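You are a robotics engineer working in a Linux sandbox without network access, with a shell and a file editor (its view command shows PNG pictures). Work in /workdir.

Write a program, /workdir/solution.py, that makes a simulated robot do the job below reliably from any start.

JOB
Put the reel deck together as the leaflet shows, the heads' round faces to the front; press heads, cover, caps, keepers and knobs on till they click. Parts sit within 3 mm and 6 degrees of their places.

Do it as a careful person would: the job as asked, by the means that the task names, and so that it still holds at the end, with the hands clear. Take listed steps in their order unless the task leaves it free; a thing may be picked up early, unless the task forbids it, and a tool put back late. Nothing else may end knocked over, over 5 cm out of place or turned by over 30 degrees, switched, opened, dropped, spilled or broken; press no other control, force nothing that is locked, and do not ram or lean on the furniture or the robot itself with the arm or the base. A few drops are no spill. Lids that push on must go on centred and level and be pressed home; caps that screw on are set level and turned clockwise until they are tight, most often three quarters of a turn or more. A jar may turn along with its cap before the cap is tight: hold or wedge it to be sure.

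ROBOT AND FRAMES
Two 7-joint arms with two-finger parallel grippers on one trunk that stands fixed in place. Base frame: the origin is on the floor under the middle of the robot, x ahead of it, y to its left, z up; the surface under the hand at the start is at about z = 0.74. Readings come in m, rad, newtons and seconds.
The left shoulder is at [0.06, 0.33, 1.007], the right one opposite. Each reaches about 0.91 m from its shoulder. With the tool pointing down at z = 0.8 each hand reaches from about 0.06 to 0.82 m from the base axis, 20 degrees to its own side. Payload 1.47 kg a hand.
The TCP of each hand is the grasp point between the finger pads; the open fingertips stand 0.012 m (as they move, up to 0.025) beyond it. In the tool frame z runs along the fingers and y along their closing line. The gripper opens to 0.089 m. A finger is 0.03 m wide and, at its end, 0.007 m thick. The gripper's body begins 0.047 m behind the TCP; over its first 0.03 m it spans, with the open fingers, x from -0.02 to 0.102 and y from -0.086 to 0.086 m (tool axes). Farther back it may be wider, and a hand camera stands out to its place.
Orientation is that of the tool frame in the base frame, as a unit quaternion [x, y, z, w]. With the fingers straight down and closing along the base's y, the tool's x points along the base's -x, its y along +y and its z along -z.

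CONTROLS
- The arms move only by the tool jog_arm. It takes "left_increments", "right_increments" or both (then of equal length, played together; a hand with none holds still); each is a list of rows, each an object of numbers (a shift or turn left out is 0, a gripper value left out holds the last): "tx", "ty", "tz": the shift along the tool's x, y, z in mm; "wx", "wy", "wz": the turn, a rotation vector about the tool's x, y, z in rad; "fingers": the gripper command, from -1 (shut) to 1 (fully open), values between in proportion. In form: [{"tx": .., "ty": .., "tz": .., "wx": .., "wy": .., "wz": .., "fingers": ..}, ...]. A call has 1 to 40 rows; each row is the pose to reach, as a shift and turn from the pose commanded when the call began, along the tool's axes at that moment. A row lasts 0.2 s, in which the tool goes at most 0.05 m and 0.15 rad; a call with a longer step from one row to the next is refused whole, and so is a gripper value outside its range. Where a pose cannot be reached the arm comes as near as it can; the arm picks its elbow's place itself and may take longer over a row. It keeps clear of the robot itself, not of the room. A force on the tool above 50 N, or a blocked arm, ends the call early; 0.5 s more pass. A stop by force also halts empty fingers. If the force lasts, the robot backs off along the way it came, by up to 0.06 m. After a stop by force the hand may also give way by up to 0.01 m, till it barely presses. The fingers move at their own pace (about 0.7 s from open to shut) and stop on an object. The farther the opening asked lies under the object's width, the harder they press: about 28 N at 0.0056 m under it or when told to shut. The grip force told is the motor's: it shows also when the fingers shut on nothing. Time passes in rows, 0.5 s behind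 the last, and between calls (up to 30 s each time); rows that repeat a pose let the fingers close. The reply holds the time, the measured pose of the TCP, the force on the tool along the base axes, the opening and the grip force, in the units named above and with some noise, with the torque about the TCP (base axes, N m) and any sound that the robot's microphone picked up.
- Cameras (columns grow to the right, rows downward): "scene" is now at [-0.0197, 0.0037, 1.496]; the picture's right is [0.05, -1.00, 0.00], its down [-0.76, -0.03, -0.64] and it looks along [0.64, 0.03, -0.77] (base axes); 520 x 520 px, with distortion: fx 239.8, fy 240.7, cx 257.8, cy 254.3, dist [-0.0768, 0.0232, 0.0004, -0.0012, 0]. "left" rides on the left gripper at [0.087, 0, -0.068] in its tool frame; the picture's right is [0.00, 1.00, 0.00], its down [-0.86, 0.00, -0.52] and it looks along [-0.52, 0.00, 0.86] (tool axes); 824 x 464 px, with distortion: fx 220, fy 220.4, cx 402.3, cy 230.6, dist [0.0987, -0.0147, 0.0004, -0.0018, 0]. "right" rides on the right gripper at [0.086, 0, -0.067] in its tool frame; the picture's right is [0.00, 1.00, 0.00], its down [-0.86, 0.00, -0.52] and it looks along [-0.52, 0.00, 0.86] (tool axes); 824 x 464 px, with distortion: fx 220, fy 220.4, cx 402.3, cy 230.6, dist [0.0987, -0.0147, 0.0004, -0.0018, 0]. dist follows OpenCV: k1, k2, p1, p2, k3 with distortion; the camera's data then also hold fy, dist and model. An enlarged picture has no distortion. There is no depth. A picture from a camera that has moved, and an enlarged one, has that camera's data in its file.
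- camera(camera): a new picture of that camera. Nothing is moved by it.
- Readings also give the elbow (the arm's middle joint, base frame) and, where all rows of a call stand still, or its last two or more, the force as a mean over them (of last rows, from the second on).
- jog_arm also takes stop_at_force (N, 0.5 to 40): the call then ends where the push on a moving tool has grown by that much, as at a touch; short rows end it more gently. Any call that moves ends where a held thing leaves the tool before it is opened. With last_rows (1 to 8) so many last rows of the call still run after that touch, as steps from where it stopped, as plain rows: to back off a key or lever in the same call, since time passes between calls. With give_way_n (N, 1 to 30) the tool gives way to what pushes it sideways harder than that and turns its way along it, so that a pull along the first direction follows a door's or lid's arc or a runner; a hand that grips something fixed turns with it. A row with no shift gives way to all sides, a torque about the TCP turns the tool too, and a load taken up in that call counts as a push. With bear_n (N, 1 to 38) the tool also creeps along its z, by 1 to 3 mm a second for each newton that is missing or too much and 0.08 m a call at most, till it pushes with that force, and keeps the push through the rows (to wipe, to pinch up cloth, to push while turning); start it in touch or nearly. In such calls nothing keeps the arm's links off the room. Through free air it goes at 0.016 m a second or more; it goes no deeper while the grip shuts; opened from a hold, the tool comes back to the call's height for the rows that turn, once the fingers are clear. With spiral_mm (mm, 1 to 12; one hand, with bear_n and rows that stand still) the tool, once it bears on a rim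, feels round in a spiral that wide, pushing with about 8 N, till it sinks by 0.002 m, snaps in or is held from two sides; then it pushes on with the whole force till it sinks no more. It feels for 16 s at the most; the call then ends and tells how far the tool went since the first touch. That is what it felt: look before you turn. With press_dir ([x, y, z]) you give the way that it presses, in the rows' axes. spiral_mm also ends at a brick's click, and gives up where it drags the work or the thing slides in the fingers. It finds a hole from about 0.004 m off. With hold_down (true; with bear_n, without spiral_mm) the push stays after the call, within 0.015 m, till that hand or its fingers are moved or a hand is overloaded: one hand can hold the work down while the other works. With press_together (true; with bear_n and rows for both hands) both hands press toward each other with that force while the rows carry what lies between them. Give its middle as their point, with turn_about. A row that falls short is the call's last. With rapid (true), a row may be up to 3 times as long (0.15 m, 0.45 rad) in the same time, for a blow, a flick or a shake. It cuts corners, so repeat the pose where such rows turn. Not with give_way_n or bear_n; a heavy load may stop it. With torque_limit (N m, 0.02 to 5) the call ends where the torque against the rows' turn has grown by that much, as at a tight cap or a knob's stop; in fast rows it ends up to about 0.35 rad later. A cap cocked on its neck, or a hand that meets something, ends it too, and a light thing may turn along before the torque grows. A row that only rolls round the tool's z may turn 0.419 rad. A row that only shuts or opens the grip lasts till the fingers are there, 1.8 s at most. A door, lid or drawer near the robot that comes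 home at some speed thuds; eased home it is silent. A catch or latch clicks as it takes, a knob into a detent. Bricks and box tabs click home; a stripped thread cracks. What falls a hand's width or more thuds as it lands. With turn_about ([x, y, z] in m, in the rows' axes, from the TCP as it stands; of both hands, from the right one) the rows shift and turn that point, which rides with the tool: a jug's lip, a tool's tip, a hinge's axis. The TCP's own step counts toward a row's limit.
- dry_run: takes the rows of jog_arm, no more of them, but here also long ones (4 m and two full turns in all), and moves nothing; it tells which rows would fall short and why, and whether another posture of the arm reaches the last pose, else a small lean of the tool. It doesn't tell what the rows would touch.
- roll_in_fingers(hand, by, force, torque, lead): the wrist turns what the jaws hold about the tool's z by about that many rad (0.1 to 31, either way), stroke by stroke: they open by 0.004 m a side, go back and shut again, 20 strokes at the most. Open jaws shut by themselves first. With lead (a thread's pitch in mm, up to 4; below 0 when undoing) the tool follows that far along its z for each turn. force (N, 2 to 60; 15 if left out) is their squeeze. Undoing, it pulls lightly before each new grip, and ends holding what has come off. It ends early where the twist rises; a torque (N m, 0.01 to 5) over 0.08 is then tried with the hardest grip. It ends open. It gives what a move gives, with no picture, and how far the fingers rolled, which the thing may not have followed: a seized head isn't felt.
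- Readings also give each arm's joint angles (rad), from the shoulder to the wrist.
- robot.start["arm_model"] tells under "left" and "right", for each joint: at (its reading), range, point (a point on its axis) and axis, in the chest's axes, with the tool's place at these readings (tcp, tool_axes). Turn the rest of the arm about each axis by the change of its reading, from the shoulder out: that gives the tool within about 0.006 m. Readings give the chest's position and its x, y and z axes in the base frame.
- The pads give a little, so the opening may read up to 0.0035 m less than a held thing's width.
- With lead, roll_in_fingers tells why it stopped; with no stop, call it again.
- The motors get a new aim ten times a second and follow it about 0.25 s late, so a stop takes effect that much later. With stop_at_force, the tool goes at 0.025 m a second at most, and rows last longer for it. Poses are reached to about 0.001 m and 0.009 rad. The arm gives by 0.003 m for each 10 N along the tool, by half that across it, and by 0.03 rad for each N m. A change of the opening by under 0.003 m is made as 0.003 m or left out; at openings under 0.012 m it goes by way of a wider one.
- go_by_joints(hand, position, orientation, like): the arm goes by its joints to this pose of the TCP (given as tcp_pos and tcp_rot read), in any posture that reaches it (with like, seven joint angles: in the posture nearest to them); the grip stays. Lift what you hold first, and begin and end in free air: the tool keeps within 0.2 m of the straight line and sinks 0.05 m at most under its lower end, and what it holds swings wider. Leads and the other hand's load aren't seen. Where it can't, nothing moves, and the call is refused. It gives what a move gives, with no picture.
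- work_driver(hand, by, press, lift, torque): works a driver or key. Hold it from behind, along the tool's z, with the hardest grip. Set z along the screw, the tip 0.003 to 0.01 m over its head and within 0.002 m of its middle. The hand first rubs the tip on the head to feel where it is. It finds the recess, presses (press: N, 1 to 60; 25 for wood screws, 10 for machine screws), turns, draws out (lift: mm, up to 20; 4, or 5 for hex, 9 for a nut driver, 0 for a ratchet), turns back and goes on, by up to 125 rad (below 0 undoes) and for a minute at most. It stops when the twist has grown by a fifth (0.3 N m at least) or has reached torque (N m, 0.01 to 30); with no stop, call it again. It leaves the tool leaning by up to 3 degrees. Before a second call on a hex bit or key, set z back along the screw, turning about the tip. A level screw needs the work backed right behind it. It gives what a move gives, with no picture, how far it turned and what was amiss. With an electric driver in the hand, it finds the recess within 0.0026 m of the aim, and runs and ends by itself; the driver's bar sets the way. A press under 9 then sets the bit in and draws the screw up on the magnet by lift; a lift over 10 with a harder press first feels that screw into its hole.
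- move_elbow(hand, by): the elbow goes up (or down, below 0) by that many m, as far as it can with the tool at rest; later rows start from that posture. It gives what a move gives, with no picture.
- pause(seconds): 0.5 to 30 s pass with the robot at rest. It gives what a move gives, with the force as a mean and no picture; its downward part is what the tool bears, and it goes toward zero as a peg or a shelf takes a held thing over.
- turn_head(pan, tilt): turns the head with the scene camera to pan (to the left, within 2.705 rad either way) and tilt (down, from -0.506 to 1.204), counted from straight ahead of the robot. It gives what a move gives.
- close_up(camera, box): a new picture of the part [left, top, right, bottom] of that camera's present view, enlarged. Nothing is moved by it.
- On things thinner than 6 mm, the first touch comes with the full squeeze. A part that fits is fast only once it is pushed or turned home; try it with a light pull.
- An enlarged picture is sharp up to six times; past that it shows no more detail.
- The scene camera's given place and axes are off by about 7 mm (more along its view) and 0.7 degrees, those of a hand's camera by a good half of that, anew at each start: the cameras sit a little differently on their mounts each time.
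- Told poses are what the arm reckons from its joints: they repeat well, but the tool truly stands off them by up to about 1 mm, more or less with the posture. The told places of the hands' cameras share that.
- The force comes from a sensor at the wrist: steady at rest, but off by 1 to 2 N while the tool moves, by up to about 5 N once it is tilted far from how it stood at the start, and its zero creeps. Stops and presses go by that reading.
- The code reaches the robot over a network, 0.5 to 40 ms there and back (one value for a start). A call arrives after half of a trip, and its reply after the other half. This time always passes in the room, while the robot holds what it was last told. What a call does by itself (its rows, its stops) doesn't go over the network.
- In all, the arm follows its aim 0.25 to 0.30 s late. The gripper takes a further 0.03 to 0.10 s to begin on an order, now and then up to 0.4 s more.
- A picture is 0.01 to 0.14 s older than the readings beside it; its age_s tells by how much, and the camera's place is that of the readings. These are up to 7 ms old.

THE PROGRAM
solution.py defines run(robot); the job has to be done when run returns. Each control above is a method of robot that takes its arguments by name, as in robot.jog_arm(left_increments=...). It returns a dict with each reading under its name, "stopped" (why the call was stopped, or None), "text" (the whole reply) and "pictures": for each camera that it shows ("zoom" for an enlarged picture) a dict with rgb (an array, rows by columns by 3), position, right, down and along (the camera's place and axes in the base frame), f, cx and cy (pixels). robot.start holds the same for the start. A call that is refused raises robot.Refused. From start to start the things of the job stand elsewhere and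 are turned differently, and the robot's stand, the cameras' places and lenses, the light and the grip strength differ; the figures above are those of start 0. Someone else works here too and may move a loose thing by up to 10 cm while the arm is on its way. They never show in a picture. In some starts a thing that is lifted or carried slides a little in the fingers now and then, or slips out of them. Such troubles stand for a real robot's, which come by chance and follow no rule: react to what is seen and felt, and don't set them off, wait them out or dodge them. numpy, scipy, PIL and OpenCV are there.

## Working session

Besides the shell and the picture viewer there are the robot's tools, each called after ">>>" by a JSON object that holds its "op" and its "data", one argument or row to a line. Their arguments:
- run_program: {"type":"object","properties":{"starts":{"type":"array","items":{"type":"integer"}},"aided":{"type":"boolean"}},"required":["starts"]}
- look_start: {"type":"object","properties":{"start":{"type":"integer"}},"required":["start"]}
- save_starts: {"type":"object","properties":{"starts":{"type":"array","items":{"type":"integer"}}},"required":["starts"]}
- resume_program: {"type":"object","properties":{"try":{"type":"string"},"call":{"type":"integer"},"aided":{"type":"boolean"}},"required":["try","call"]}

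Start 0 reads:
t: 0.0
left_tcp_pos: [0.4255, 0.1839, 1.0819]
left_tcp_rot: [0.0, 1.0, 0.0, 0.001]
left_force: [0.0, 0.0, 0.0]
left_moment: [0.0, 0.0, 0.0]
left_width: 0.0887
left_finger_force: 0.0
left_joint angles: [0.674, -0.3, -0.246, 2.009, -0.073, 1.422, -2.693]
left_elbow: [0.0381, 0.3639, 1.3017]
right_tcp_pos: [0.4326, -0.1662, 1.0631]
right_tcp_rot: [0.0, 1.0, 0.0, 0.003]
right_force: [0.0, 0.0, 0.0]
right_moment: [0.0, 0.0, 0.0]
right_width: 0.0887
right_finger_force: 0.0
right_joint angles: [1.478, -0.426, -0.869, 2.012, -0.328, 1.417, -2.435]
right_elbow: [0.0918, -0.4241, 1.2881]
chest position: [0.0001, 0.0001, 1.0071]
chest axes: [[1.0, -0.0002, 0.0], [0.0002, 1.0, 0.0], [0.0, 0.0, 1.0]]
head pan, tilt: [0.045, 0.871]
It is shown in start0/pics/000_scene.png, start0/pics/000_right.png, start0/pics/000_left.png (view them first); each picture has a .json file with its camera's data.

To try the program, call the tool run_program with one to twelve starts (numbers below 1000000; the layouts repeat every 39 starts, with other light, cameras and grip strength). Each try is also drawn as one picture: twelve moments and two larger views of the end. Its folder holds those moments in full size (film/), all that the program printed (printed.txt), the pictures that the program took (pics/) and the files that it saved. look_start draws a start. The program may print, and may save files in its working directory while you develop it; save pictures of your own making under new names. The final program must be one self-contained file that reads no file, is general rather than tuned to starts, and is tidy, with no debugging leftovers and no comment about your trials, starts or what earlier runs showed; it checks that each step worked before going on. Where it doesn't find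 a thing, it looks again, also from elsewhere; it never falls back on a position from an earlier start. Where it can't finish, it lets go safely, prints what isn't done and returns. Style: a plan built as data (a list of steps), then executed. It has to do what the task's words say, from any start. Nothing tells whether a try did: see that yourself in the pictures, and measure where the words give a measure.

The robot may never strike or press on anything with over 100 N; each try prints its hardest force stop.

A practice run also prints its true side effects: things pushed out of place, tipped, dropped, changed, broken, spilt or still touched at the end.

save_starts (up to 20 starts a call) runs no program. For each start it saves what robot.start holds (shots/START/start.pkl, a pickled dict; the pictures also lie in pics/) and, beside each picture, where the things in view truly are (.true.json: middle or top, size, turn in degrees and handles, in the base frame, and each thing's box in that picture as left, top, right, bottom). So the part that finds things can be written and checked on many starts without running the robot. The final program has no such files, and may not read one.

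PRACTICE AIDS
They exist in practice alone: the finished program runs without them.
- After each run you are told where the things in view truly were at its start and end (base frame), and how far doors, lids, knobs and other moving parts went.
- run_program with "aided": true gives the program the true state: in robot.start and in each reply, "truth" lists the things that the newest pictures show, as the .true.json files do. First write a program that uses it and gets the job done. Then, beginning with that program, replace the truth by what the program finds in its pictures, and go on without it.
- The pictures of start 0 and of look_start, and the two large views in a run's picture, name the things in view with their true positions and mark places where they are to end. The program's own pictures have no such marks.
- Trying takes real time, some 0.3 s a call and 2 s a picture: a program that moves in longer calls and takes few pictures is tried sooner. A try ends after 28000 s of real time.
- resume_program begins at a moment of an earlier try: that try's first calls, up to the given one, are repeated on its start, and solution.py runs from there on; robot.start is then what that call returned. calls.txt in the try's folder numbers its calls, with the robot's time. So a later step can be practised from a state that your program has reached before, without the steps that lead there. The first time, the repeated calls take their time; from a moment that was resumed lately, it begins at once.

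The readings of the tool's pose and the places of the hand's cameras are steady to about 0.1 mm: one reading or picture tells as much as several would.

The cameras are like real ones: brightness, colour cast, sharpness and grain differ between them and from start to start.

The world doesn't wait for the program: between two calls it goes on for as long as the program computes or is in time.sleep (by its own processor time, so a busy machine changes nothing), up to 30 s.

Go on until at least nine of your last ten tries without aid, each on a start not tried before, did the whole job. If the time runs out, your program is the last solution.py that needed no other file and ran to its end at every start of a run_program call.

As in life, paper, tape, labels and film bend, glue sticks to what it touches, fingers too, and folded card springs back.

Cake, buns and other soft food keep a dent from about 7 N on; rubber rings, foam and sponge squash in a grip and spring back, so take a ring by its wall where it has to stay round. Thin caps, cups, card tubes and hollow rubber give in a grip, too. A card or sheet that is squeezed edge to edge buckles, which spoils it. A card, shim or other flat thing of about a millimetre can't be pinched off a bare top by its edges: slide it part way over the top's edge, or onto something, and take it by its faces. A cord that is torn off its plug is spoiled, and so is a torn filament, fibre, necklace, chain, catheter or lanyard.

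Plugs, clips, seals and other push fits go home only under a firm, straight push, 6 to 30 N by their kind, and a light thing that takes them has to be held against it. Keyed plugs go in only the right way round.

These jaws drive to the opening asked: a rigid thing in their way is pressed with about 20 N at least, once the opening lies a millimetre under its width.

```bash
cd /workdir; ls -laR . | head -50; for f in start0/pics/*.json; do echo $f; cat $f; echo; done; nproc; free -g; python3 -c "import cv2, numpy, scipy; print(cv2.__version__, numpy.__version__, scipy.__version__)"
```

```text
.:
total 16
drwxr-xr-x  4 agent agent 4096 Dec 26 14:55 .
drwxr-xr-x 22 root  root  4096 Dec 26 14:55 ..
drwxr-xr-x  2 agent agent 4096 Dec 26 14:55 pics
drwxr-xr-x  3 agent agent 4096 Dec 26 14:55 start0

./pics:
total 8
drwxr-xr-x 2 agent agent 4096 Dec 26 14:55 .
drwxr-xr-x 4 agent agent 4096 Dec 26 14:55 ..

./start0:
total 12
drwxr-xr-x 3 agent agent 4096 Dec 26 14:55 .
drwxr-xr-x 4 agent agent 4096 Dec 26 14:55 ..
drwxr-xr-x 2 agent agent 4096 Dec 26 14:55 pics

./start0/pics:
total 1292
drwxr-xr-x 2 agent agent   4096 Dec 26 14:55 .
drwxr-xr-x 3 agent agent   4096 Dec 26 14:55 ..
-rw-r--r-- 1 agent agent    276 Jan  1  1970 000_left.json
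-rw-r--r-- 1 agent agent 428156 Jan  1  1970 000_left.png
-rw-r--r-- 1 agent agent    271 Jan  1  1970 000_right.json
-rw-r--r-- 1 agent agent 469107 Jan  1  1970 000_right.png
-rw-r--r-- 1 agent agent    274 Jan  1  1970 000_scene.json
-rw-r--r-- 1 agent agent 397912 Jan  1  1970 000_scene.png
start0/pics/000_left.json
{"position": [0.3381, 0.1838, 1.1489], "right": [0.0004, 1.0, -0.0004], "down": [0.8546, -0.0001, 0.5192], "along": [0.5192, -0.0007, -0.8546], "f": 220.0, "cx": 402.3, "cy": 230.6, "fy": 220.4, "dist": [0.0987, -0.0147, 0.0004, -0.0018, 0], "model": "radial", "age_s": 0.029}
start0/pics/000_right.json
{"position": [0.3454, -0.1659, 1.1299], "right": [0.0009, 1.0, 0.0], "down": [0.853, -0.0008, 0.5219], "along": [0.5219, -0.0004, -0.853], "f": 220.0, "cx": 402.3, "cy": 230.6, "fy": 220.4, "dist": [0.0987, -0.0147, 0.0004, -0.0018, 0], "model": "radial", "age_s": 0.019}
start0/pics/000_scene.json
{"position": [-0.0197, 0.0037, 1.496], "right": [0.0455, -0.999, 0.0], "down": [-0.7642, -0.0348, -0.644], "along": [0.6433, 0.0293, -0.765], "f": 239.8, "cx": 257.8, "cy": 254.3, "fy": 240.7, "dist": [-0.0768, 0.0232, 0.0004, -0.0012, 0], "model": "radial", "age_s": 0.046}
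2
               total        used        free      shared  buff/cache   available
Mem:               3           0           3           0           0           3
Swap:              0           0           0
4.12.0 2.3.5 1.16.1
```

View /workdir/start0/pics/000_scene.png

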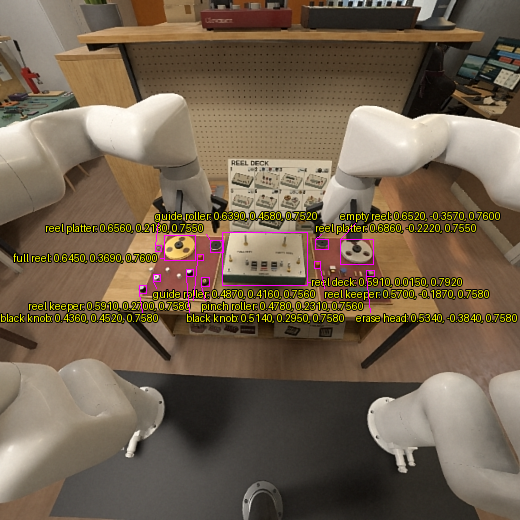

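View /workdir/start0/pics/000_right.png

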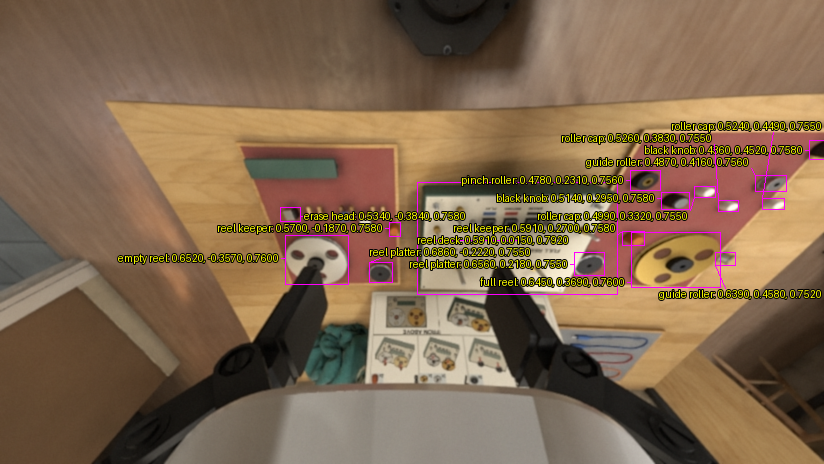

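View /workdir/start0/pics/000_left.png

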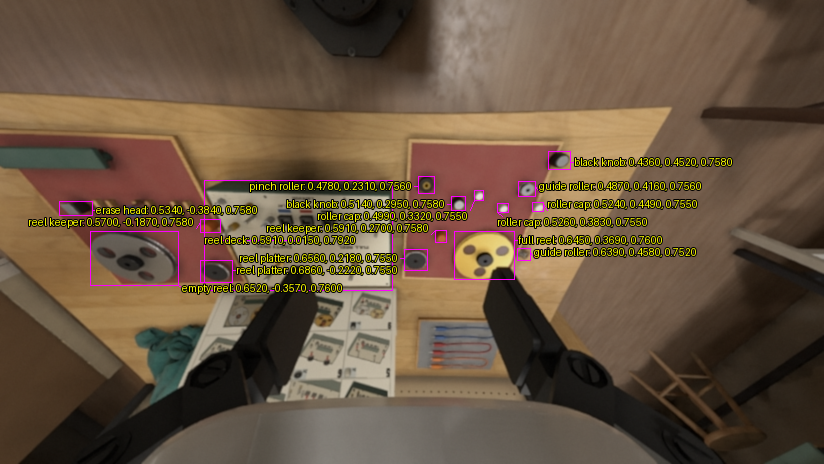

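>>> {"op": "save_starts", "data": {
  "starts": [0,1,2,3,4,5,6,7,8,9,10,11,12,13,14,15,16,17,18,19]
}}

```text
shots/0: start.pkl, pics/000_scene.true.json, pics/000_right.true.json, pics/000_left.true.json
shots/1: start.pkl, pics/000_scene.true.json, pics/000_right.true.json, pics/000_left.true.json
shots/2: start.pkl, pics/000_scene.true.json, pics/000_right.true.json, pics/000_left.true.json
shots/3: start.pkl, pics/000_scene.true.json, pics/000_right.true.json, pics/000_left.true.json
shots/4: start.pkl, pics/000_scene.true.json, pics/000_right.true.json, pics/000_left.true.json
shots/5: start.pkl, pics/000_scene.true.json, pics/000_right.true.json, pics/000_left.true.json
shots/6: start.pkl, pics/000_scene.true.json, pics/000_right.true.json, pics/000_left.true.json
shots/7: start.pkl, pics/000_scene.true.json, pics/000_right.true.json, pics/000_left.true.json
shots/8: start.pkl, pics/000_scene.true.json, pics/000_right.true.json, pics/000_left.true.json
shots/9: start.pkl, pics/000_scene.true.json, pics/000_right.true.json, pics/000_left.true.json
shots/10: start.pkl, pics/000_scene.true.json, pics/000_right.true.json, pics/000_left.true.json
shots/11: start.pkl, pics/000_scene.true.json, pics/000_right.true.json, pics/000_left.true.json
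shots/12: start.pkl, pics/000_scene.true.json, pics/000_right.true.json, pics/000_left.true.json
shots/13: start.pkl, pics/000_scene.true.json, pics/000_right.true.json, pics/000_left.true.json
shots/14: start.pkl, pics/000_scene.true.json, pics/000_right.true.json, pics/000_left.true.json
shots/15: start.pkl, pics/000_scene.true.json, pics/000_right.true.json, pics/000_left.true.json
shots/16: start.pkl, pics/000_scene.true.json, pics/000_right.true.json, pics/000_left.true.json
shots/17: start.pkl, pics/000_scene.true.json, pics/000_right.true.json, pics/000_left.true.json
shots/18: start.pkl, pics/000_scene.true.json, pics/000_right.true.json, pics/000_left.true.json
shots/19: start.pkl, pics/000_scene.true.json, pics/000_right.true.json, pics/000_left.true.json
```

```bash
cd /workdir; cat > solution.py <<'EOF'
import numpy as np, pickle, json
from PIL import Image
def run(robot):
    s = robot.start
    print({k:(v if k not in('pictures',) else list(v)) for k,v in s.items()})
    for i,box in enumerate([[220,150,340,240],[225,158,280,200],[278,158,335,200],[225,190,280,232],[278,190,335,232],[215,220,320,295],[130,225,225,305],[305,225,400,305]]):
        r = robot.close_up(camera="scene", box=box)
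        print(r['text'])
        print({k:(v if k!='rgb' else v.shape) for k,v in r['pictures']['zoom'].items()})
    r = robot.close_up(camera="left", box=[200,150,400,300])
    print({k:(v if k!='rgb' else v.shape) for k,v in r['pictures']['zoom'].items()})
    print(r)
EOF
```

```text
(no output)
```

>>> {"op": "run_program", "data": {
  "starts": [0],
  "aided": true
}}

```text
start 0: the program ran to its end; ended at 0 s after 9 calls; force stops 0; side effects: none; picture: runs/002_start0/film.png
truly, at the start (base frame, m): reel deck middle [0.591, 0.015, 0.792], turned -90.0 degrees; reel platter middle [0.656, 0.218, 0.755], turned -180.0 degrees; full reel middle [0.645, 0.369, 0.76], turned -92.0 degrees; guide roller middle [0.487, 0.416, 0.756], turned -67.0 degrees; reel platter middle [0.686, -0.222, 0.755], turned -90.0 degrees; empty reel middle [0.652, -0.357, 0.76], turned -90.0 degrees; guide roller middle [0.639, 0.458, 0.752], turned 14.0 degrees; pinch roller middle [0.478, 0.231, 0.756], turned -172.0 degrees; reel keeper middle [0.591, 0.27, 0.758], turned -86.0 degrees; black knob middle [0.514, 0.295, 0.758], turned 144.0 degrees; reel keeper middle [0.57, -0.187, 0.758], turned 86.0 degrees; black knob middle [0.436, 0.452, 0.758], turned -9.0 degrees; roller cap middle [0.499, 0.332, 0.755], turned -12.0 degrees; roller cap middle [0.526, 0.383, 0.755], turned -85.0 degrees; roller cap middle [0.524, 0.449, 0.755], turned -3.0 degrees; erase head middle [0.534, -0.384, 0.758], turned -173.0 degrees
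truly, at the end (base frame, m): reel deck middle [0.591, 0.015, 0.792], turned -90.0 degrees; reel platter middle [0.656, 0.218, 0.755], turned -180.0 degrees; full reel middle [0.645, 0.369, 0.76], turned -92.0 degrees; guide roller middle [0.487, 0.416, 0.756], turned -67.0 degrees; reel platter middle [0.686, -0.222, 0.755], turned -90.0 degrees; empty reel middle [0.652, -0.357, 0.76], turned -90.0 degrees; guide roller middle [0.639, 0.458, 0.752], turned 14.0 degrees; pinch roller middle [0.478, 0.231, 0.756], turned -172.0 degrees; reel keeper middle [0.591, 0.27, 0.758], turned -86.0 degrees; black knob middle [0.514, 0.295, 0.758], turned 144.0 degrees; reel keeper middle [0.57, -0.187, 0.758], turned 86.0 degrees; black knob middle [0.436, 0.452, 0.758], turned -9.0 degrees; roller cap middle [0.499, 0.332, 0.755], turned -12.0 degrees; roller cap middle [0.526, 0.383, 0.755], turned -85.0 degrees; roller cap middle [0.524, 0.449, 0.755], turned -3.0 degrees; erase head middle [0.534, -0.384, 0.758], turned -173.0 degrees
t': 0, 'foot_top_z': [0.749, 0.763]}, {'name': 'reel keeper', 'centre': [0.591, 0.27, 0.758], 'size': [0.022, 0.022, 0.019], 'yaw': -86.0, 'tilt': 0, 'foot_top_z': [0.749, 0.768]}, {'name': 'black knob', 'centre': [0.514, 0.295, 0.758], 'size': [0.023, 0.023, 0.019], 'yaw': 144.0, 'tilt': 0, 'foot_top_z': [0.749, 0.768]}, {'name': 'reel keeper', 'centre': [0.57, -0.187, 0.758], 'size': [0.022, 0.022, 0.019], 'yaw': 86.0, 'tilt': 0, 'foot_top_z': [0.749, 0.768]}, {'name': 'black knob', 'centre': [0.436, 0.452, 0.758], 'size': [0.023, 0.023, 0.019], 'yaw': -9.0, 'tilt': 0, 'foot_top_z': [0.749, 0.768]}, {'name': 'roller cap', 'centre': [0.499, 0.332, 0.755], 'size': [0.015, 0.015, 0.013], 'yaw': -12.0, 'tilt': 0, 'foot_top_z': [0.749, 0.762]},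 {'name': 'roller cap', 'centre': [0.526, 0.383, 0.755], 'size': [0.015, 0.015, 0.013], 'yaw': -85.0, 'tilt': 0, 'foot_top_z': [0.749, 0.762]}, {'name': 'roller cap', 'centre': [0.524, 0.449, 0.755], 'size': [0.015, 0.015, 0.013], 'yaw': -3.0, 'tilt': 0, 'foot_top_z': [0.749, 0.762]}, {'name': 'erase head', 'centre': [0.534, -0.384, 0.758], 'size': [0.02, 0.018, 0.028], 'yaw': -173.0, 'tilt': 90, 'foot_top_z': [0.749, 0.767]}], 'pictures': {'zoom': {'position': array([0.338 , 0.1838, 1.1489]), 'right': array([-1.e-04,  1.e+00, -7.e-04]), 'down': array([8.548e-01, 5.000e-04, 5.189e-01]), 'along': array([ 5.189e-01, -6.000e-04, -8.548e-01]), 'f': 683.4, 'cx': 709.0, 'cy': 246.9, 'age_s': 0.026, 'rgb': array([[[112,  60,  52],
        [113,  62,  54],
        [113,  61,  54],
        ...,
        [126,  70,  64],
        [127,  71,  65],
        [128,  71,  64]],

       [[112,  61,  53],
        [112,  61,  54],
        [114,  62,  54],
        ...,
        [127,  71,  65],
        [128,  72,  65],
        [127,  71,  65]],

       [[113,  62,  54],
        [112,  61,  53],
        [114,  62,  55],
        ...,
        [127,  72,  65],
        [128,  72,  66],
        [127,  72,  65]],

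       ...,

       [[142, 108,  66],
        [143, 109,  67],
        [142, 108,  66],
        ...,
        [158, 124,  80],
        [158, 124,  80],
        [158, 123,  79]],

       [[151, 119,  75],
        [151, 118,  76],
        [150, 117,  74],
        ...,
        [158, 123,  80],
        [158, 124,  80],
        [158, 124,  79]],

       [[155, 122,  78],
        [155, 122,  79],
        [155, 121,  78],
        ...,
        [156, 122,  78],
        [157, 123,  79],
        [156, 123,  78]]], shape=(460, 824, 3), dtype=uint8)}}}
```

```bash
cd /workdir; ls -R runs/002_start0 | head -60; head -c 7000 runs/002_start0/printed.txt; echo; cat shots/0/pics/000_scene.true.json | head -c 1500
```

```text
runs/002_start0:
calls.txt
film
film.png
pics
printed.txt
solution.py

runs/002_start0/film:
00_0s.png
01_0s.png
02_0s.png
03_0s.png
04_0s.png
05_0s.png
06_0s.png
07_0s.png
08_0s.png
09_0s.png
10_0s.png
11_0s.png

runs/002_start0/pics:
000_left.json
000_left.png
000_right.json
000_right.png
000_scene.json
000_scene.png
001_zoom.json
001_zoom.png
002_zoom.json
002_zoom.png
003_zoom.json
003_zoom.png
004_zoom.json
004_zoom.png
005_zoom.json
005_zoom.png
006_zoom.json
006_zoom.png
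007_zoom.json
007_zoom.png
008_zoom.json
008_zoom.png
009_zoom.json
009_zoom.png
{'stopped': None, 'text': 't: 0.0\nleft_tcp_pos: [0.4255, 0.1839, 1.0819]\nleft_tcp_rot: [0.0, 1.0, 0.0, 0.001]\nleft_force: [0.0, 0.0, 0.0]\nleft_moment: [0.0, 0.0, 0.0]\nleft_width: 0.0887\nleft_finger_force: 0.0\nleft_joint angles: [0.674, -0.3, -0.246, 2.009, -0.073, 1.422, -2.693]\nleft_elbow: [0.0381, 0.3639, 1.3017]\nright_tcp_pos: [0.4326, -0.1662, 1.0631]\nright_tcp_rot: [0.0, 1.0, 0.0, 0.003]\nright_force: [0.0, 0.0, 0.0]\nright_moment: [0.0, 0.0, 0.0]\nright_width: 0.0887\nright_finger_force: 0.0\nright_joint angles: [1.478, -0.426, -0.869, 2.012, -0.328, 1.417, -2.435]\nright_elbow: [0.0918, -0.4241, 1.2881]\nchest position: [0.0001, 0.0001, 1.0071]\nchest axes: [[1.0, -0.0002, 0.0], [0.0002, 1.0, 0.0], [0.0, 0.0, 1.0]]\nhead pan, tilt: [0.045, 0.871]', 't': 0.0, 'left_tcp_pos': [0.4255, 0.1839, 1.0819], 'left_tcp_rot': [0.0, 1.0, 0.0, 0.001], 'left_force': [0.0, 0.0, 0.0], 'left_moment': [0.0, 0.0, 0.0], 'left_width': 0.0887, 'left_finger_force': 0.0, 'left_joint angles': [0.674, -0.3, -0.246, 2.009, -0.073, 1.422, -2.693], 'left_elbow': [0.0381, 0.3639, 1.3017], 'right_tcp_pos': [0.4326, -0.1662, 1.0631], 'right_tcp_rot': [0.0, 1.0, 0.0, 0.003], 'right_force': [0.0, 0.0, 0.0], 'right_moment': [0.0, 0.0, 0.0], 'right_width': 0.0887, 'right_finger_force': 0.0, 'right_joint angles': [1.478, -0.426, -0.869, 2.012, -0.328, 1.417, -2.435], 'right_elbow': [0.0918, -0.4241, 1.2881], 'chest position': [0.0001, 0.0001, 1.0071], 'chest axes': [[1.0, -0.0002, 0.0], [0.0002, 1.0, 0.0], [0.0, 0.0, 1.0]], 'head pan, tilt': [0.045, 0.871], 'truth': [{'name': 'reel deck', 'centre': [0.591, 0.015, 0.792], 'size': [0.3, 0.22, 0.105], 'yaw': -90.0, 'tilt': 0, 'foot_top_z': [0.74, 0.845]}, {'name':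 'reel platter', 'centre': [0.656, 0.218, 0.755], 'size': [0.052, 0.052, 0.012], 'yaw': -180.0, 'tilt': 0, 'foot_top_z': [0.749, 0.761]}, {'name': 'full reel', 'centre': [0.645, 0.369, 0.76], 'size': [0.127, 0.127, 0.023], 'yaw': -92.0, 'tilt': 0, 'foot_top_z': [0.749, 0.772]}, {'name': 'guide roller', 'centre': [0.487, 0.416, 0.756], 'size': [0.022, 0.022, 0.014], 'yaw': -67.0, 'tilt': 0, 'foot_top_z': [0.749, 0.763]}, {'name': 'reel platter', 'centre': [0.686, -0.222, 0.755], 'size': [0.052, 0.052, 0.012], 'yaw': -90.0, 'tilt': 0, 'foot_top_z': [0.749, 0.761]}, {'name': 'empty reel', 'centre': [0.652, -0.357, 0.76], 'size': [0.127, 0.127, 0.023], 'yaw': -90.0, 'tilt': 0, 'foot_top_z': [0.749, 0.772]}, {'name': 'guide roller', 'centre': [0.639, 0.458, 0.752], 'size': [0.022, 0.022, 0.014], 'yaw': 14.0, 'tilt': 35, 'foot_top_z': [0.738, 0.765]}, {'name': 'pinch roller', 'centre': [0.478, 0.231, 0.756], 'size': [0.028, 0.028, 0.014], 'yaw': -172.0, 'tilt': 0, 'foot_top_z': [0.749, 0.763]}, {'name': 'reel keeper', 'centre': [0.591, 0.27, 0.758], 'size': [0.022, 0.022, 0.019], 'yaw': -86.0, 'tilt': 0, 'foot_top_z': [0.749, 0.768]}, {'name': 'black knob', 'centre': [0.514, 0.295, 0.758], 'size': [0.023, 0.023, 0.019], 'yaw': 144.0, 'tilt': 0, 'foot_top_z': [0.749, 0.768]}, {'name': 'reel keeper', 'centre': [0.57, -0.187, 0.758], 'size': [0.022, 0.022, 0.019], 'yaw': 86.0, 'tilt': 0, 'foot_top_z': [0.749, 0.768]}, {'name': 'black knob', 'centre': [0.436, 0.452, 0.758], 'size': [0.023, 0.023, 0.019], 'yaw': -9.0, 'tilt': 0, 'foot_top_z': [0.749, 0.768]}, {'name': 'roller cap', 'centre': [0.499, 0.332, 0.755], 'size': [0.015, 0.015, 0.013], 'yaw': -12.0, 'tilt': 0, 'foot_top_z': [0.749, 0.762]}, {'name': 'roller cap', 'centre': [0.526, 0.383, 0.755], 'size': [0.015, 0.015, 0.013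], 'yaw': -85.0, 'tilt': 0, 'foot_top_z': [0.749, 0.762]}, {'name': 'roller cap', 'centre': [0.524, 0.449, 0.755], 'size': [0.015, 0.015, 0.013], 'yaw': -3.0, 'tilt': 0, 'foot_top_z': [0.749, 0.762]}, {'name': 'erase head', 'centre': [0.534, -0.384, 0.758], 'size': [0.02, 0.018, 0.028], 'yaw': -173.0, 'tilt': 90, 'foot_top_z': [0.749, 0.767]}], 'pictures': ['scene', 'right', 'left'], 'arm_model': {'left': {'at': [0.67405, -0.30002, -0.24679, 2.0087, -0.07365, 1.42279, -2.69322], 'range': [[-3.05433, 3.05433], [-2.02458, 2.05949], [-3.05433, 3.05433], [-0.05236, 3.15905], [-3.05433, 3.05433], [-1.65806, 3.10669], [-3.05433, 3.05433]], 'point': [[0.06, 0.33, 0.0], [0.06, 0.33, 0.0], [-0.0077, 0.3841, 0.2799], [0.0383, 0.3637, 0.295], [0.3563, 0.217, 0.3216], [0.3563, 0.217, 0.3216], [0.4249, 0.184, 0.2248]], 'axis': [[0.0, 0.0, -1.0], [0.6241, 0.7813, 0.0], [0.231, -0.1845, -0.9553], [0.4229, 0.9033, -0.0722], [-0.8915, 0.429, 0.1454], [0.4337, 0.9011, 0.0006], [-0.0021, 0.0003, 1.0]], 'slides': [False, False, False, False, False, False, False], 'tcp': [0.4253, 0.184, 0.075], 'tool_axes': [[-1.0, 0.0001, -0.0021], [0.0001, 1.0, -0.0003], [0.0021, -0.0003, -1.0]]}, 'right': {'at': [1.47882, -0.42656, -0.86848, 2.01306, -0.32882, 1.41791, -2.43404], 'range': [[-3.05433, 3.05433], [-2.02458, 2.05949], [-3.05433, 3.05433], [-0.05236, 3.15905], [-3.05433, 3.05433], [-1.65806, 3.10669], [-3.05433, 3.05433]], 'point': [[0.06, -0.33, 0.0], [0.06, -0.33, 0.0], [0.0489, -0.4507, 0.2667], [0.0916, -0.4237, 0.2808], [0.3735, -0.2154, 0.3027], [0.3735, -0.2154, 0.3027], [0.4318, -0.1661, 0.206]], 'axis': [[0.0, 0.0, 1.0], [-0.9958, 0.0918, 0.0], [-0.038, -0.412, 0.9104], [-0.5795, 0.7513, 0.3159], [0.752, 0.6423, -0.1481], [-0.6499, 0.76, -0.0037], [0.0056, -0.0001, -1.0]], 'slides': [False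, False, False, False, False, False, False], 'tcp': [0.4327, -0.1661, 0.0562], 'tool_axes': [[-1.0, 0.0002, -0.0056], [0.0002, 1.0, -0.0001], [0.0056, -0.0001, -1.0]]}}}
4.24 times; it has an f, cx and cy of its own
{'position': array([-0.0197,  0.0037,  1.496 ]), 'right': array([ 0.0457, -0.999 ,  0.    ]), 'down': array([-0.7642, -0.035 , -0.644 ]), 'along': array([ 0.6433,  0.0294, -0.765 ]), 'f': 1017.0, 'cx': 162.4, 'cy': 515.8, 'age_s': 0.052, 'rgb': (520, 520, 3)}
9.33 times; it has an f, cx and cy of its own
{'position': array([-0.0197,  0.0037,  1.496 ]), 'right': array([ 0.0457, -0.999 ,  0.    ]), 'down': array([-0.7642, -0.035 , -0.644 ]), 'along': array([ 0.6433,  0.0294, -0.765 ]), 'f': 2237.6, 'cx': 309.9, 'cy': 966.9, 'age_s': 0.029, 'rgb': (520, 520, 3)}
8.87 times; it has an f, cx and cy of its own
{'position': array([-0.0197,  0.0037,  1.496 ]), 'right': array([ 0.0457, -0.999 ,  0.    ]), 'down': array([-0.7642, -0.035 , -0.644 ]), 'along': array([ 0.6433,  0.0294, -0.765 ]), 'f': 2126.9, 'cx': -180.2, 'cy': 935.4, 'age_s': 0.039, 'rgb': (520, 520, 3)}
9.40 times; it has an f, cx and cy of its own
{'position': array([-0.0197,  0.0037,  1.496 ]), 'right': array([ 0.0457, -0.999 ,  0.    ]), 'down': array([-0.7642, -0.035 , -0.644 ]), 'along': array([ 0.6433,  0.0295, -0.765 ]), 'f': 2255.3, 'cx': 309.9, 'cy': 667.9, 'age_s': 0.049, 'rgb': (520, 520, 3)}
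8.95 times; it has an f, cx and cy of its own
{'position': array([-0.0197,  0.0037,  1.496 ]), 'right': array([ 0.0457, -0.999 ,  0.    ]), 'down': array([-0.7642, -0.035 , -0.644 ]), 'along': array([ 0.6433,  0.0295, -0.765 ]), 'f': 2146.2, 'cx': -181.1, 'cy': 650.1, 'age_s':
{"time_s": 0.0, "things": [{"name": "reel deck", "centre": [0.591, 0.015, 0.792], "size": [0.3, 0.22, 0.105], "yaw": -90.0, "tilt": 0, "foot_top_z": [0.74, 0.845], "box": [222, 232, 307, 285]}, {"name": "reel platter", "centre": [0.656, 0.218, 0.755], "size": [0.052, 0.052, 0.012], "yaw": -180.0, "tilt": 0, "foot_top_z": [0.749, 0.761], "box": [210, 240, 223, 252]}, {"name": "full reel", "centre": [0.645, 0.369, 0.76], "size": [0.127, 0.127, 0.023], "yaw": -92.0, "tilt": 0, "foot_top_z": [0.749, 0.772], "box": [164, 235, 195, 260]}, {"name": "guide roller", "centre": [0.487, 0.416, 0.756], "size": [0.022, 0.022, 0.014], "yaw": -67.0, "tilt": 0, "foot_top_z": [0.749, 0.763], "box": [153, 274, 160, 281]}, {"name": "reel platter", "centre": [0.686, -0.222, 0.755], "size": [0.052, 0.052, 0.012], "yaw": -90.0, "tilt": 0, "foot_top_z": [0.749, 0.761], "box": [315, 239, 328, 249]}, {"name": "empty reel", "centre": [0.652, -0.357, 0.76], "size": [0.127, 0.127, 0.023], "yaw": -90.0, "tilt": 0, "foot_top_z": [0.749, 0.772], "box": [340, 239, 373, 264]}, {"name": "guide roller", "centre": [0.639, 0.458, 0.752], "size": [0.022, 0.022, 0.014], "yaw": 14.0, "tilt": 35, "foot_top_z": [0.738, 0.765], "box": [155, 245, 161, 251]}, {"name": "pinch roller", "centre": [0.478, 0.231, 0.756], "size": [0.028, 0.028, 0.014], "yaw": -172.0, "tilt": 0, "foot_top_z": [0.749, 0.763], "box": [201, 277, 209, 286]}, {"name": "reel keeper", "centre": [0.591, 0.27, 0.758], "size": [0.022, 0.022, 0.019], "yaw
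```

View /workdir/runs/002_start0/film.png

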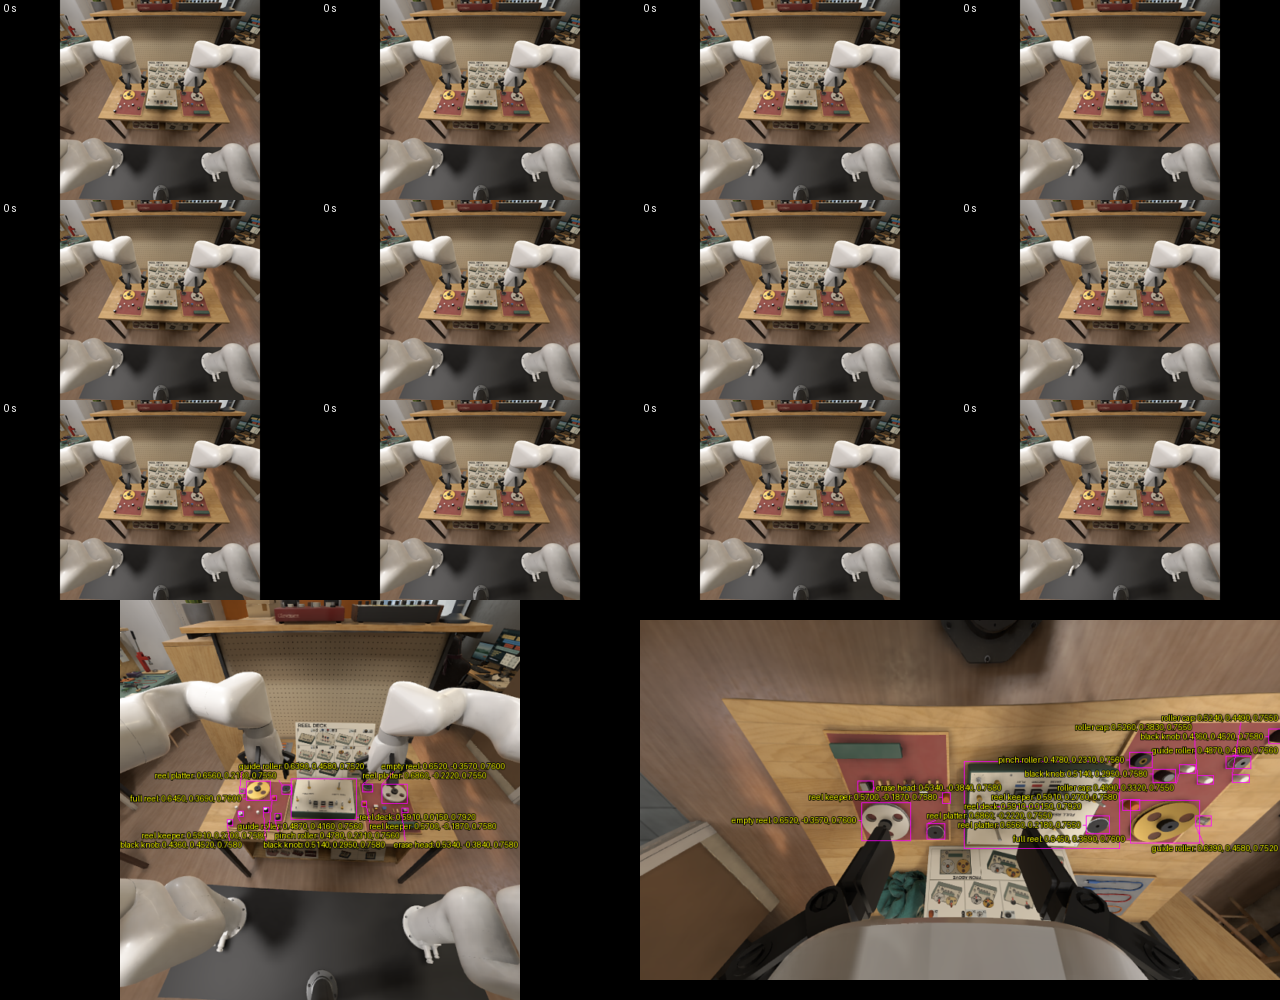

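```bash
cd /workdir; mkdir -p v; cat > mont.py <<'EOF'
import sys
from PIL import Image
out=sys.argv[1]; cols=int(sys.argv[2]); fs=sys.argv[3:]
ims=[Image.open(f).convert('RGB') for f in fs]
w=max(i.width for i in ims); h=max(i.height for i in ims)
rows=(len(ims)+cols-1)//cols
M=Image.new('RGB',(w*cols,h*rows))
for k,i in enumerate(ims): M.paste(i,((k%cols)*w,(k//cols)*h))
M.save(out)
EOF
P=runs/002_start0/pics; python3 mont.py v/a.png 2 $P/002_zoom.png $P/003_zoom.png $P/004_zoom.png $P/005_zoom.png; python3 mont.py v/b.png 2 $P/001_zoom.png $P/006_zoom.png $P/007_zoom.png $P/008_zoom.png
```

```text
(no output)
```

View /workdir/v/a.png

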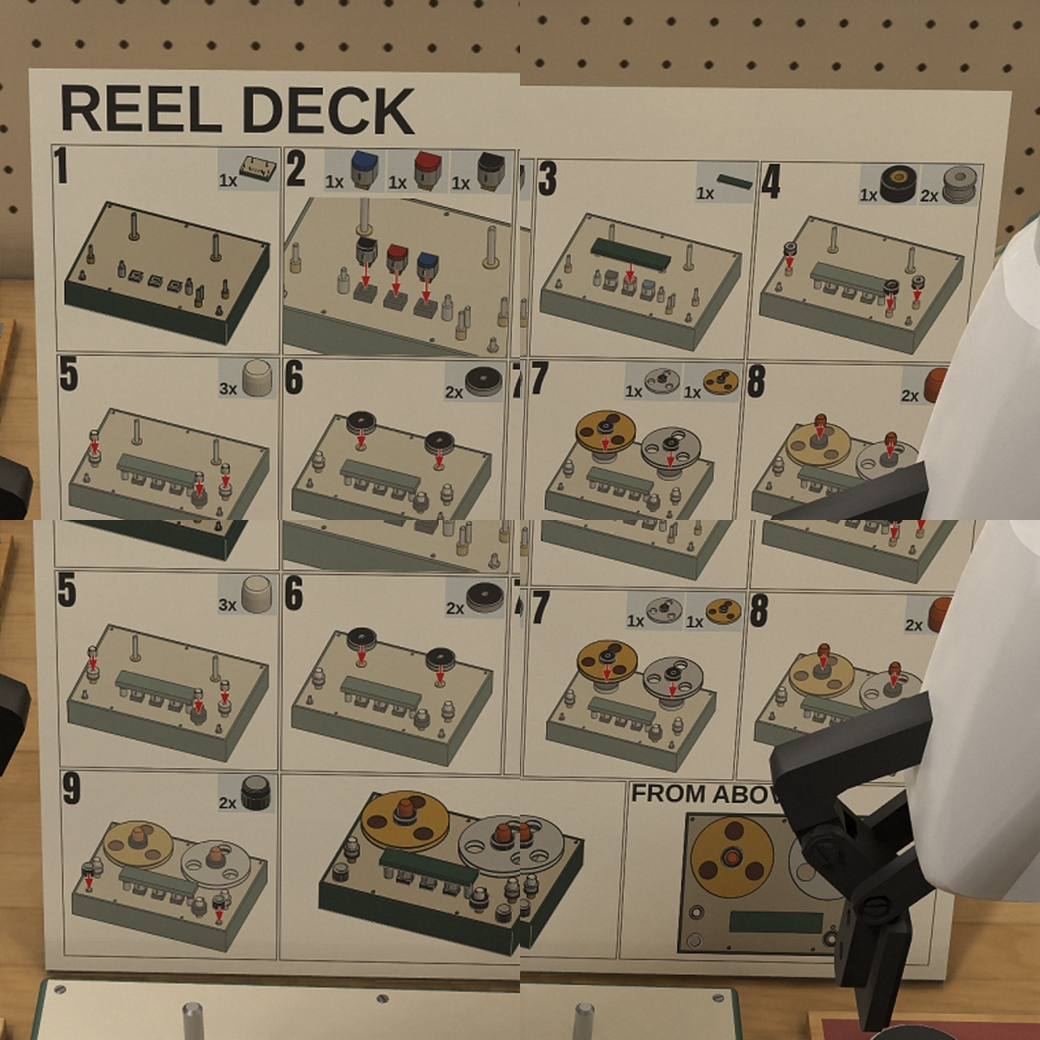

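View /workdir/v/b.png

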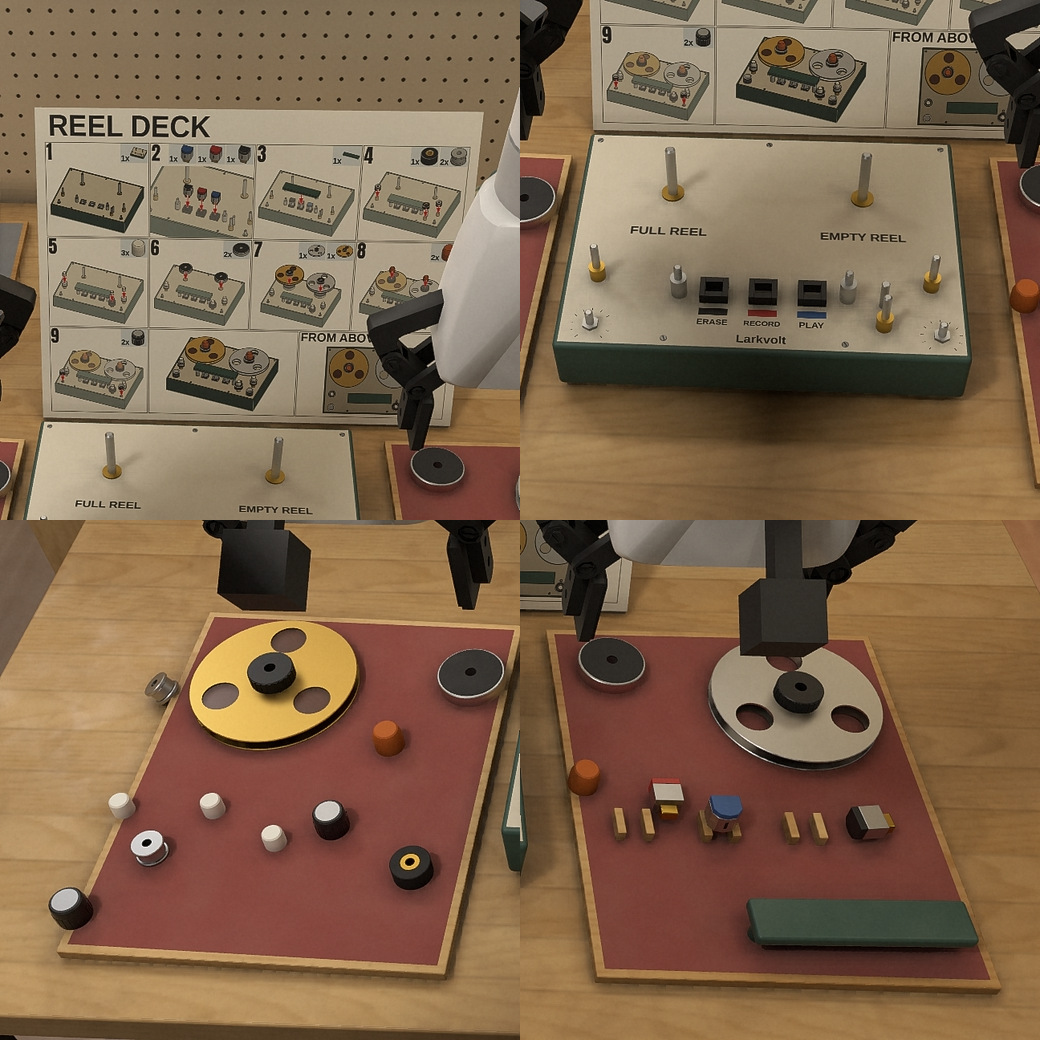

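>>> {"op": "save_starts", "data": {
  "starts": [20,21,22,23,24,25]
}}

```text
shots/20: start.pkl, pics/000_scene.true.json, pics/000_right.true.json, pics/000_left.true.json
shots/21: start.pkl, pics/000_scene.true.json, pics/000_right.true.json, pics/000_left.true.json
shots/22: start.pkl, pics/000_scene.true.json, pics/000_right.true.json, pics/000_left.true.json
shots/23: start.pkl, pics/000_scene.true.json, pics/000_right.true.json, pics/000_left.true.json
shots/24: start.pkl, pics/000_scene.true.json, pics/000_right.true.json, pics/000_left.true.json
shots/25: start.pkl, pics/000_scene.true.json, pics/000_right.true.json, pics/000_left.true.json
```

```bash
cd /workdir; cat > t1.py <<'EOF'
import json,pickle,glob
for s in range(20):
    d={}
    for c in ['scene','left','right']:
        for t in json.load(open(f'shots/{s}/pics/000_{c}.true.json'))['things']:
            d[(t['name'],tuple(t['centre']))]=t
    st=pickle.load(open(f'shots/{s}/start.pkl','rb'))
    print('---',s,len(d),st['left_tcp_pos'],st['right_tcp_pos'],st['head pan, tilt'], st['chest position'])
    for k,t in d.items():
        if t['tilt']>2 or 'head' in t['name'] or 'deck' in t['name'] or 'cover' in t['name']:
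            print('   ',t['name'],t['centre'],t['size'],t['yaw'],t['tilt'],t['foot_top_z'])
EOF
python3 t1.py; ls shots/0 shots/0/pics
```

```text
--- 0 16 [0.4255, 0.1839, 1.0819] [0.4326, -0.1662, 1.0631] [0.045, 0.871] [0.0001, 0.0001, 1.0071]
    reel deck [0.591, 0.015, 0.792] [0.3, 0.22, 0.105] -90.0 0 [0.74, 0.845]
    guide roller [0.639, 0.458, 0.752] [0.022, 0.022, 0.014] 14.0 35 [0.738, 0.765]
    erase head [0.534, -0.384, 0.758] [0.02, 0.018, 0.028] -173.0 90 [0.749, 0.767]
--- 1 16 [0.3957, 0.2398, 1.0869] [0.4531, -0.0938, 1.0526] [0.119, 0.897] [-0.0001, -0.0003, 1.007]
    reel deck [0.609, 0.109, 0.792] [0.3, 0.22, 0.105] -95.0 0 [0.74, 0.845]
    black knob [0.505, 0.557, 0.754] [0.023, 0.023, 0.019] -27.0 31 [0.738, 0.769]
    erase head [0.53, -0.245, 0.765] [0.02, 0.018, 0.028] -90.0 0 [0.751, 0.779]
--- 2 16 [0.36, 0.1536, 1.1052] [0.4256, -0.1825, 1.028] [-0.019, 0.874] [-0.0001, -0.0002, 1.007]
    reel deck [0.71, -0.05, 0.792] [0.3, 0.22, 0.105] -90.0 0 [0.74, 0.845]
    black knob [0.535, 0.438, 0.749] [0.023, 0.023, 0.019] -147.0 180 [0.74, 0.759]
    erase head [0.62, -0.46, 0.758] [0.02, 0.018, 0.028] 105.0 90 [0.749, 0.767]
--- 3 16 [0.4259, 0.1818, 1.0291] [0.4111, -0.2127, 1.0949] [-0.023, 0.871] [0.0, -0.0, 1.0071]
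    reel deck [0.702, -0.114, 0.792] [0.3, 0.22, 0.105] -92.0 0 [0.74, 0.845]
    black knob [0.63, 0.399, 0.749] [0.023, 0.023, 0.019] -117.0 180 [0.74, 0.759]
    erase head [0.635, -0.509, 0.758] [0.02, 0.018, 0.028] -168.0 90 [0.749, 0.767]
--- 4 16 [0.4326, 0.2935, 1.0302] [0.4447, -0.1279, 1.0303] [0.162, 0.705] [-0.0001, 0.0001, 1.0071]
    reel deck [0.616, 0.107, 0.792] [0.3, 0.22, 0.105] -96.0 0 [0.74, 0.845]
    roller cap [0.529, 0.577, 0.746] [0.015, 0.015, 0.013] 125.0 180 [0.74, 0.753]
    erase head [0.586, -0.288, 0.758] [0.02, 0.018, 0.028] -79.0 90 [0.749, 0.767]
--- 5 16 [0.3574, 0.1598, 1.107] [0.3694, -0.1283, 1.0956] [0.023, 0.866] [0.0, 0.0002, 1.0068]
    reel deck [0.66, 0.0, 0.792] [0.3, 0.22, 0.105] -90.0 0 [0.74, 0.845]
    reel platter [0.8, 0.277, 0.751] [0.052, 0.052, 0.012] -13.0 12 [0.739, 0.763]
    erase head [0.572, -0.368, 0.765] [0.02, 0.018, 0.028] -86.0 0 [0.751, 0.779]
--- 6 16 [0.451, 0.1042, 1.005] [0.3959, -0.2405, 1.0816] [-0.185, 0.937] [-0.0001, 0.0, 1.007]
    reel deck [0.591, -0.104, 0.792] [0.3, 0.22, 0.105] -88.0 0 [0.74, 0.845]
    erase head [0.53, -0.445, 0.765] [0.02, 0.018, 0.028] -90.0 0 [0.751, 0.779]
--- 7 16 [0.3748, 0.114, 1.0831] [0.405, -0.2245, 1.0424] [-0.129, 0.86] [-0.0, 0.0001, 1.0068]
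    reel deck [0.594, -0.095, 0.792] [0.3, 0.22, 0.105] -87.0 0 [0.74, 0.845]
    black knob [0.57, 0.392, 0.749] [0.023, 0.023, 0.019] 145.0 180 [0.74, 0.759]
    erase head [0.547, -0.477, 0.758] [0.02, 0.018, 0.028] -141.0 90 [0.749, 0.767]
--- 8 16 [0.3825, 0.26, 1.0619] [0.3857, -0.0689, 1.0546] [0.094, 0.833] [0.0001, 0.0, 1.007]
    reel deck [0.646, 0.114, 0.792] [0.3, 0.22, 0.105] -91.0 0 [0.74, 0.845]
    erase head [0.585, -0.281, 0.758] [0.02, 0.018, 0.028] 7.0 90 [0.749, 0.767]
--- 9 16 [0.4594, 0.2095, 1.0514] [0.4354, -0.1586, 1.0619] [0.031, 0.909] [-0.0001, 0.0, 1.007]
    reel deck [0.598, 0.005, 0.792] [0.3, 0.22, 0.105] -91.0 0 [0.74, 0.845]
    black knob [0.483, 0.465, 0.751] [0.023, 0.023, 0.019] 179.0 86 [0.736, 0.767]
    erase head [0.528, -0.373, 0.758] [0.02, 0.018, 0.028] 33.0 90 [0.747, 0.769]
--- 10 16 [0.4426, 0.1353, 1.0432] [0.3489, -0.1773, 1.1103] [0.005, 0.89] [-0.0001, 0.0, 1.007]
    reel deck [0.64, -0.041, 0.792] [0.3, 0.22, 0.105] -89.0 0 [0.74, 0.845]
    erase head [0.568, -0.404, 0.765] [0.02, 0.018, 0.028] -96.0 0 [0.751, 0.779]
--- 11 16 [0.4492, 0.1106, 1.0519] [0.3758, -0.2698, 1.1107] [-0.159, 0.733] [0.0001, -0.0001, 1.0069]
    reel deck [0.597, -0.092, 0.792] [0.3, 0.22, 0.105] -85.0 0 [0.74, 0.845]
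    roller cap [0.444, 0.37, 0.746] [0.015, 0.015, 0.013] 66.0 180 [0.74, 0.753]
    erase head [0.549, -0.499, 0.758] [0.02, 0.018, 0.028] 0.0 90 [0.749, 0.767]
--- 12 16 [0.3555, 0.1646, 1.0924] [0.4415, -0.1394, 1.0266] [0.07, 0.909] [0.0, -0.0001, 1.007]
    reel deck [0.637, -0.012, 0.792] [0.3, 0.22, 0.105] -91.0 0 [0.74, 0.845]
    black knob [0.536, 0.468, 0.751] [0.023, 0.023, 0.019] 165.0 86 [0.736, 0.767]
    erase head [0.598, -0.319, 0.758] [0.02, 0.018, 0.028] -105.0 90 [0.749, 0.767]
--- 13 16 [0.3763, 0.1092, 1.082] [0.3894, -0.2509, 1.0536] [-0.14, 0.845] [-0.0, 0.0, 1.0069]
    reel deck [0.66, -0.101, 0.792] [0.3, 0.22, 0.105] -90.0 0 [0.74, 0.845]
    black knob [0.64, 0.357, 0.754] [0.023, 0.023, 0.019] 105.0 27 [0.739, 0.768]
    reel keeper [0.428, -0.385, 0.75] [0.022, 0.022, 0.019] -31.0 180 [0.74, 0.759]
    erase head [0.601, -0.47, 0.758] [0.02, 0.018, 0.028] -49.0 90 [0.747, 0.769]
--- 14 16 [0.3804, 0.2635, 1.0873] [0.3812, -0.09, 1.0814] [0.122, 0.918] [-0.0001, -0.0002, 1.007]
    reel deck [0.591, 0.049, 0.792] [0.3, 0.22, 0.105] -88.0 0 [0.74, 0.845]
    roller cap [0.45, 0.523, 0.746] [0.015, 0.015, 0.013] -9.0 180 [0.74, 0.753]
    erase head [0.53, -0.295, 0.765] [0.02, 0.018, 0.028] -90.0 0 [0.751, 0.779]
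--- 15 16 [0.4594, 0.657, 1.1068] [0.35, -0.1759, 1.1096] [0.014, 0.93] [-0.0001, 0.0001, 1.007]
    reel deck [0.71, -0.047, 0.792] [0.3, 0.22, 0.105] -93.0 0 [0.74, 0.845]
    guide roller [0.605, 0.404, 0.751] [0.022, 0.022, 0.014] 61.0 33 [0.738, 0.765]
    erase head [0.623, -0.367, 0.758] [0.02, 0.018, 0.028] -86.0 90 [0.749, 0.767]
--- 16 16 [0.4427, 0.1346, 1.0577] [0.3389, -0.6177, 1.006] [0.017, 0.894] [-0.0001, 0.0001, 1.0069]
    reel deck [0.697, -0.058, 0.792] [0.3, 0.22, 0.105] -94.0 0 [0.74, 0.845]
    erase head [0.63, -0.395, 0.765] [0.02, 0.018, 0.028] -90.0 0 [0.751, 0.779]
--- 17 16 [0.3762, 0.1101, 1.0857] [0.3825, -0.26, 1.1122] [-0.106, 0.885] [-0.0001, 0.0002, 1.007]
    reel deck [0.61, -0.1, 0.792] [0.3, 0.22, 0.105] -90.0 0 [0.74, 0.845]
    guide roller [0.505, 0.36, 0.75] [0.022, 0.022, 0.014] 178.0 90 [0.736, 0.765]
    erase head [0.504, -0.444, 0.758] [0.02, 0.018, 0.028] 106.0 90 [0.749, 0.767]
--- 18 16 [0.4401, 0.1417, 1.044] [0.4241, -0.187, 1.0587] [-0.094, 0.887] [-0.0002, 0.0, 1.0071]
    reel deck [0.577, -0.047, 0.792] [0.3, 0.22, 0.105] -86.0 0 [0.74, 0.845]
    erase head [0.531, -0.394, 0.765] [0.02, 0.018, 0.028] -92.0 0 [0.751, 0.779]
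--- 19 16 [0.3798, 0.0964, 1.0993] [0.3931, -0.2438, 1.0906] [-0.014, 0.906] [0.0002, -0.0, 1.007]
    reel deck [0.615, -0.066, 0.792] [0.3, 0.22, 0.105] -91.0 0 [0.74, 0.845]
    erase head [0.53, -0.395, 0.765] [0.02, 0.018, 0.028] -90.0 0 [0.751, 0.779]
shots/0:
pics
start.pkl

shots/0/pics:
000_left.json
000_left.png
000_left.true.json
000_right.json
000_right.png
000_right.true.json
000_scene.json
000_scene.png
000_scene.true.json
```

```bash
cd /workdir; cat > solution.py <<'EOF'
import numpy as np, cv2
def proj(p, P):
    d=np.array(P)-p['position']; z=d@p['along']; x=d@p['right']/z; y=d@p['down']/z
    k=p.get('dist',[0]*5); r2=x*x+y*y; s=1+k[0]*r2+k[1]*r2*r2
    return p['cx']+p['f']*x*s, p['cy']+p.get('fy',p['f'])*y*s
def run(robot):
    s = robot.start
    dk=[t for t in s['truth'] if t['name']=='reel deck'][0]['centre']
    p=s['pictures']['scene']
    for dy in (0.34,-0.34):
        u,v=proj(p,[dk[0]-0.03,dk[1]+dy,0.75])
        r = robot.close_up(camera="scene", box=[int(u-52),int(v-52),int(u+52),int(v+52)])
EOF
```

```text
(no output)
```

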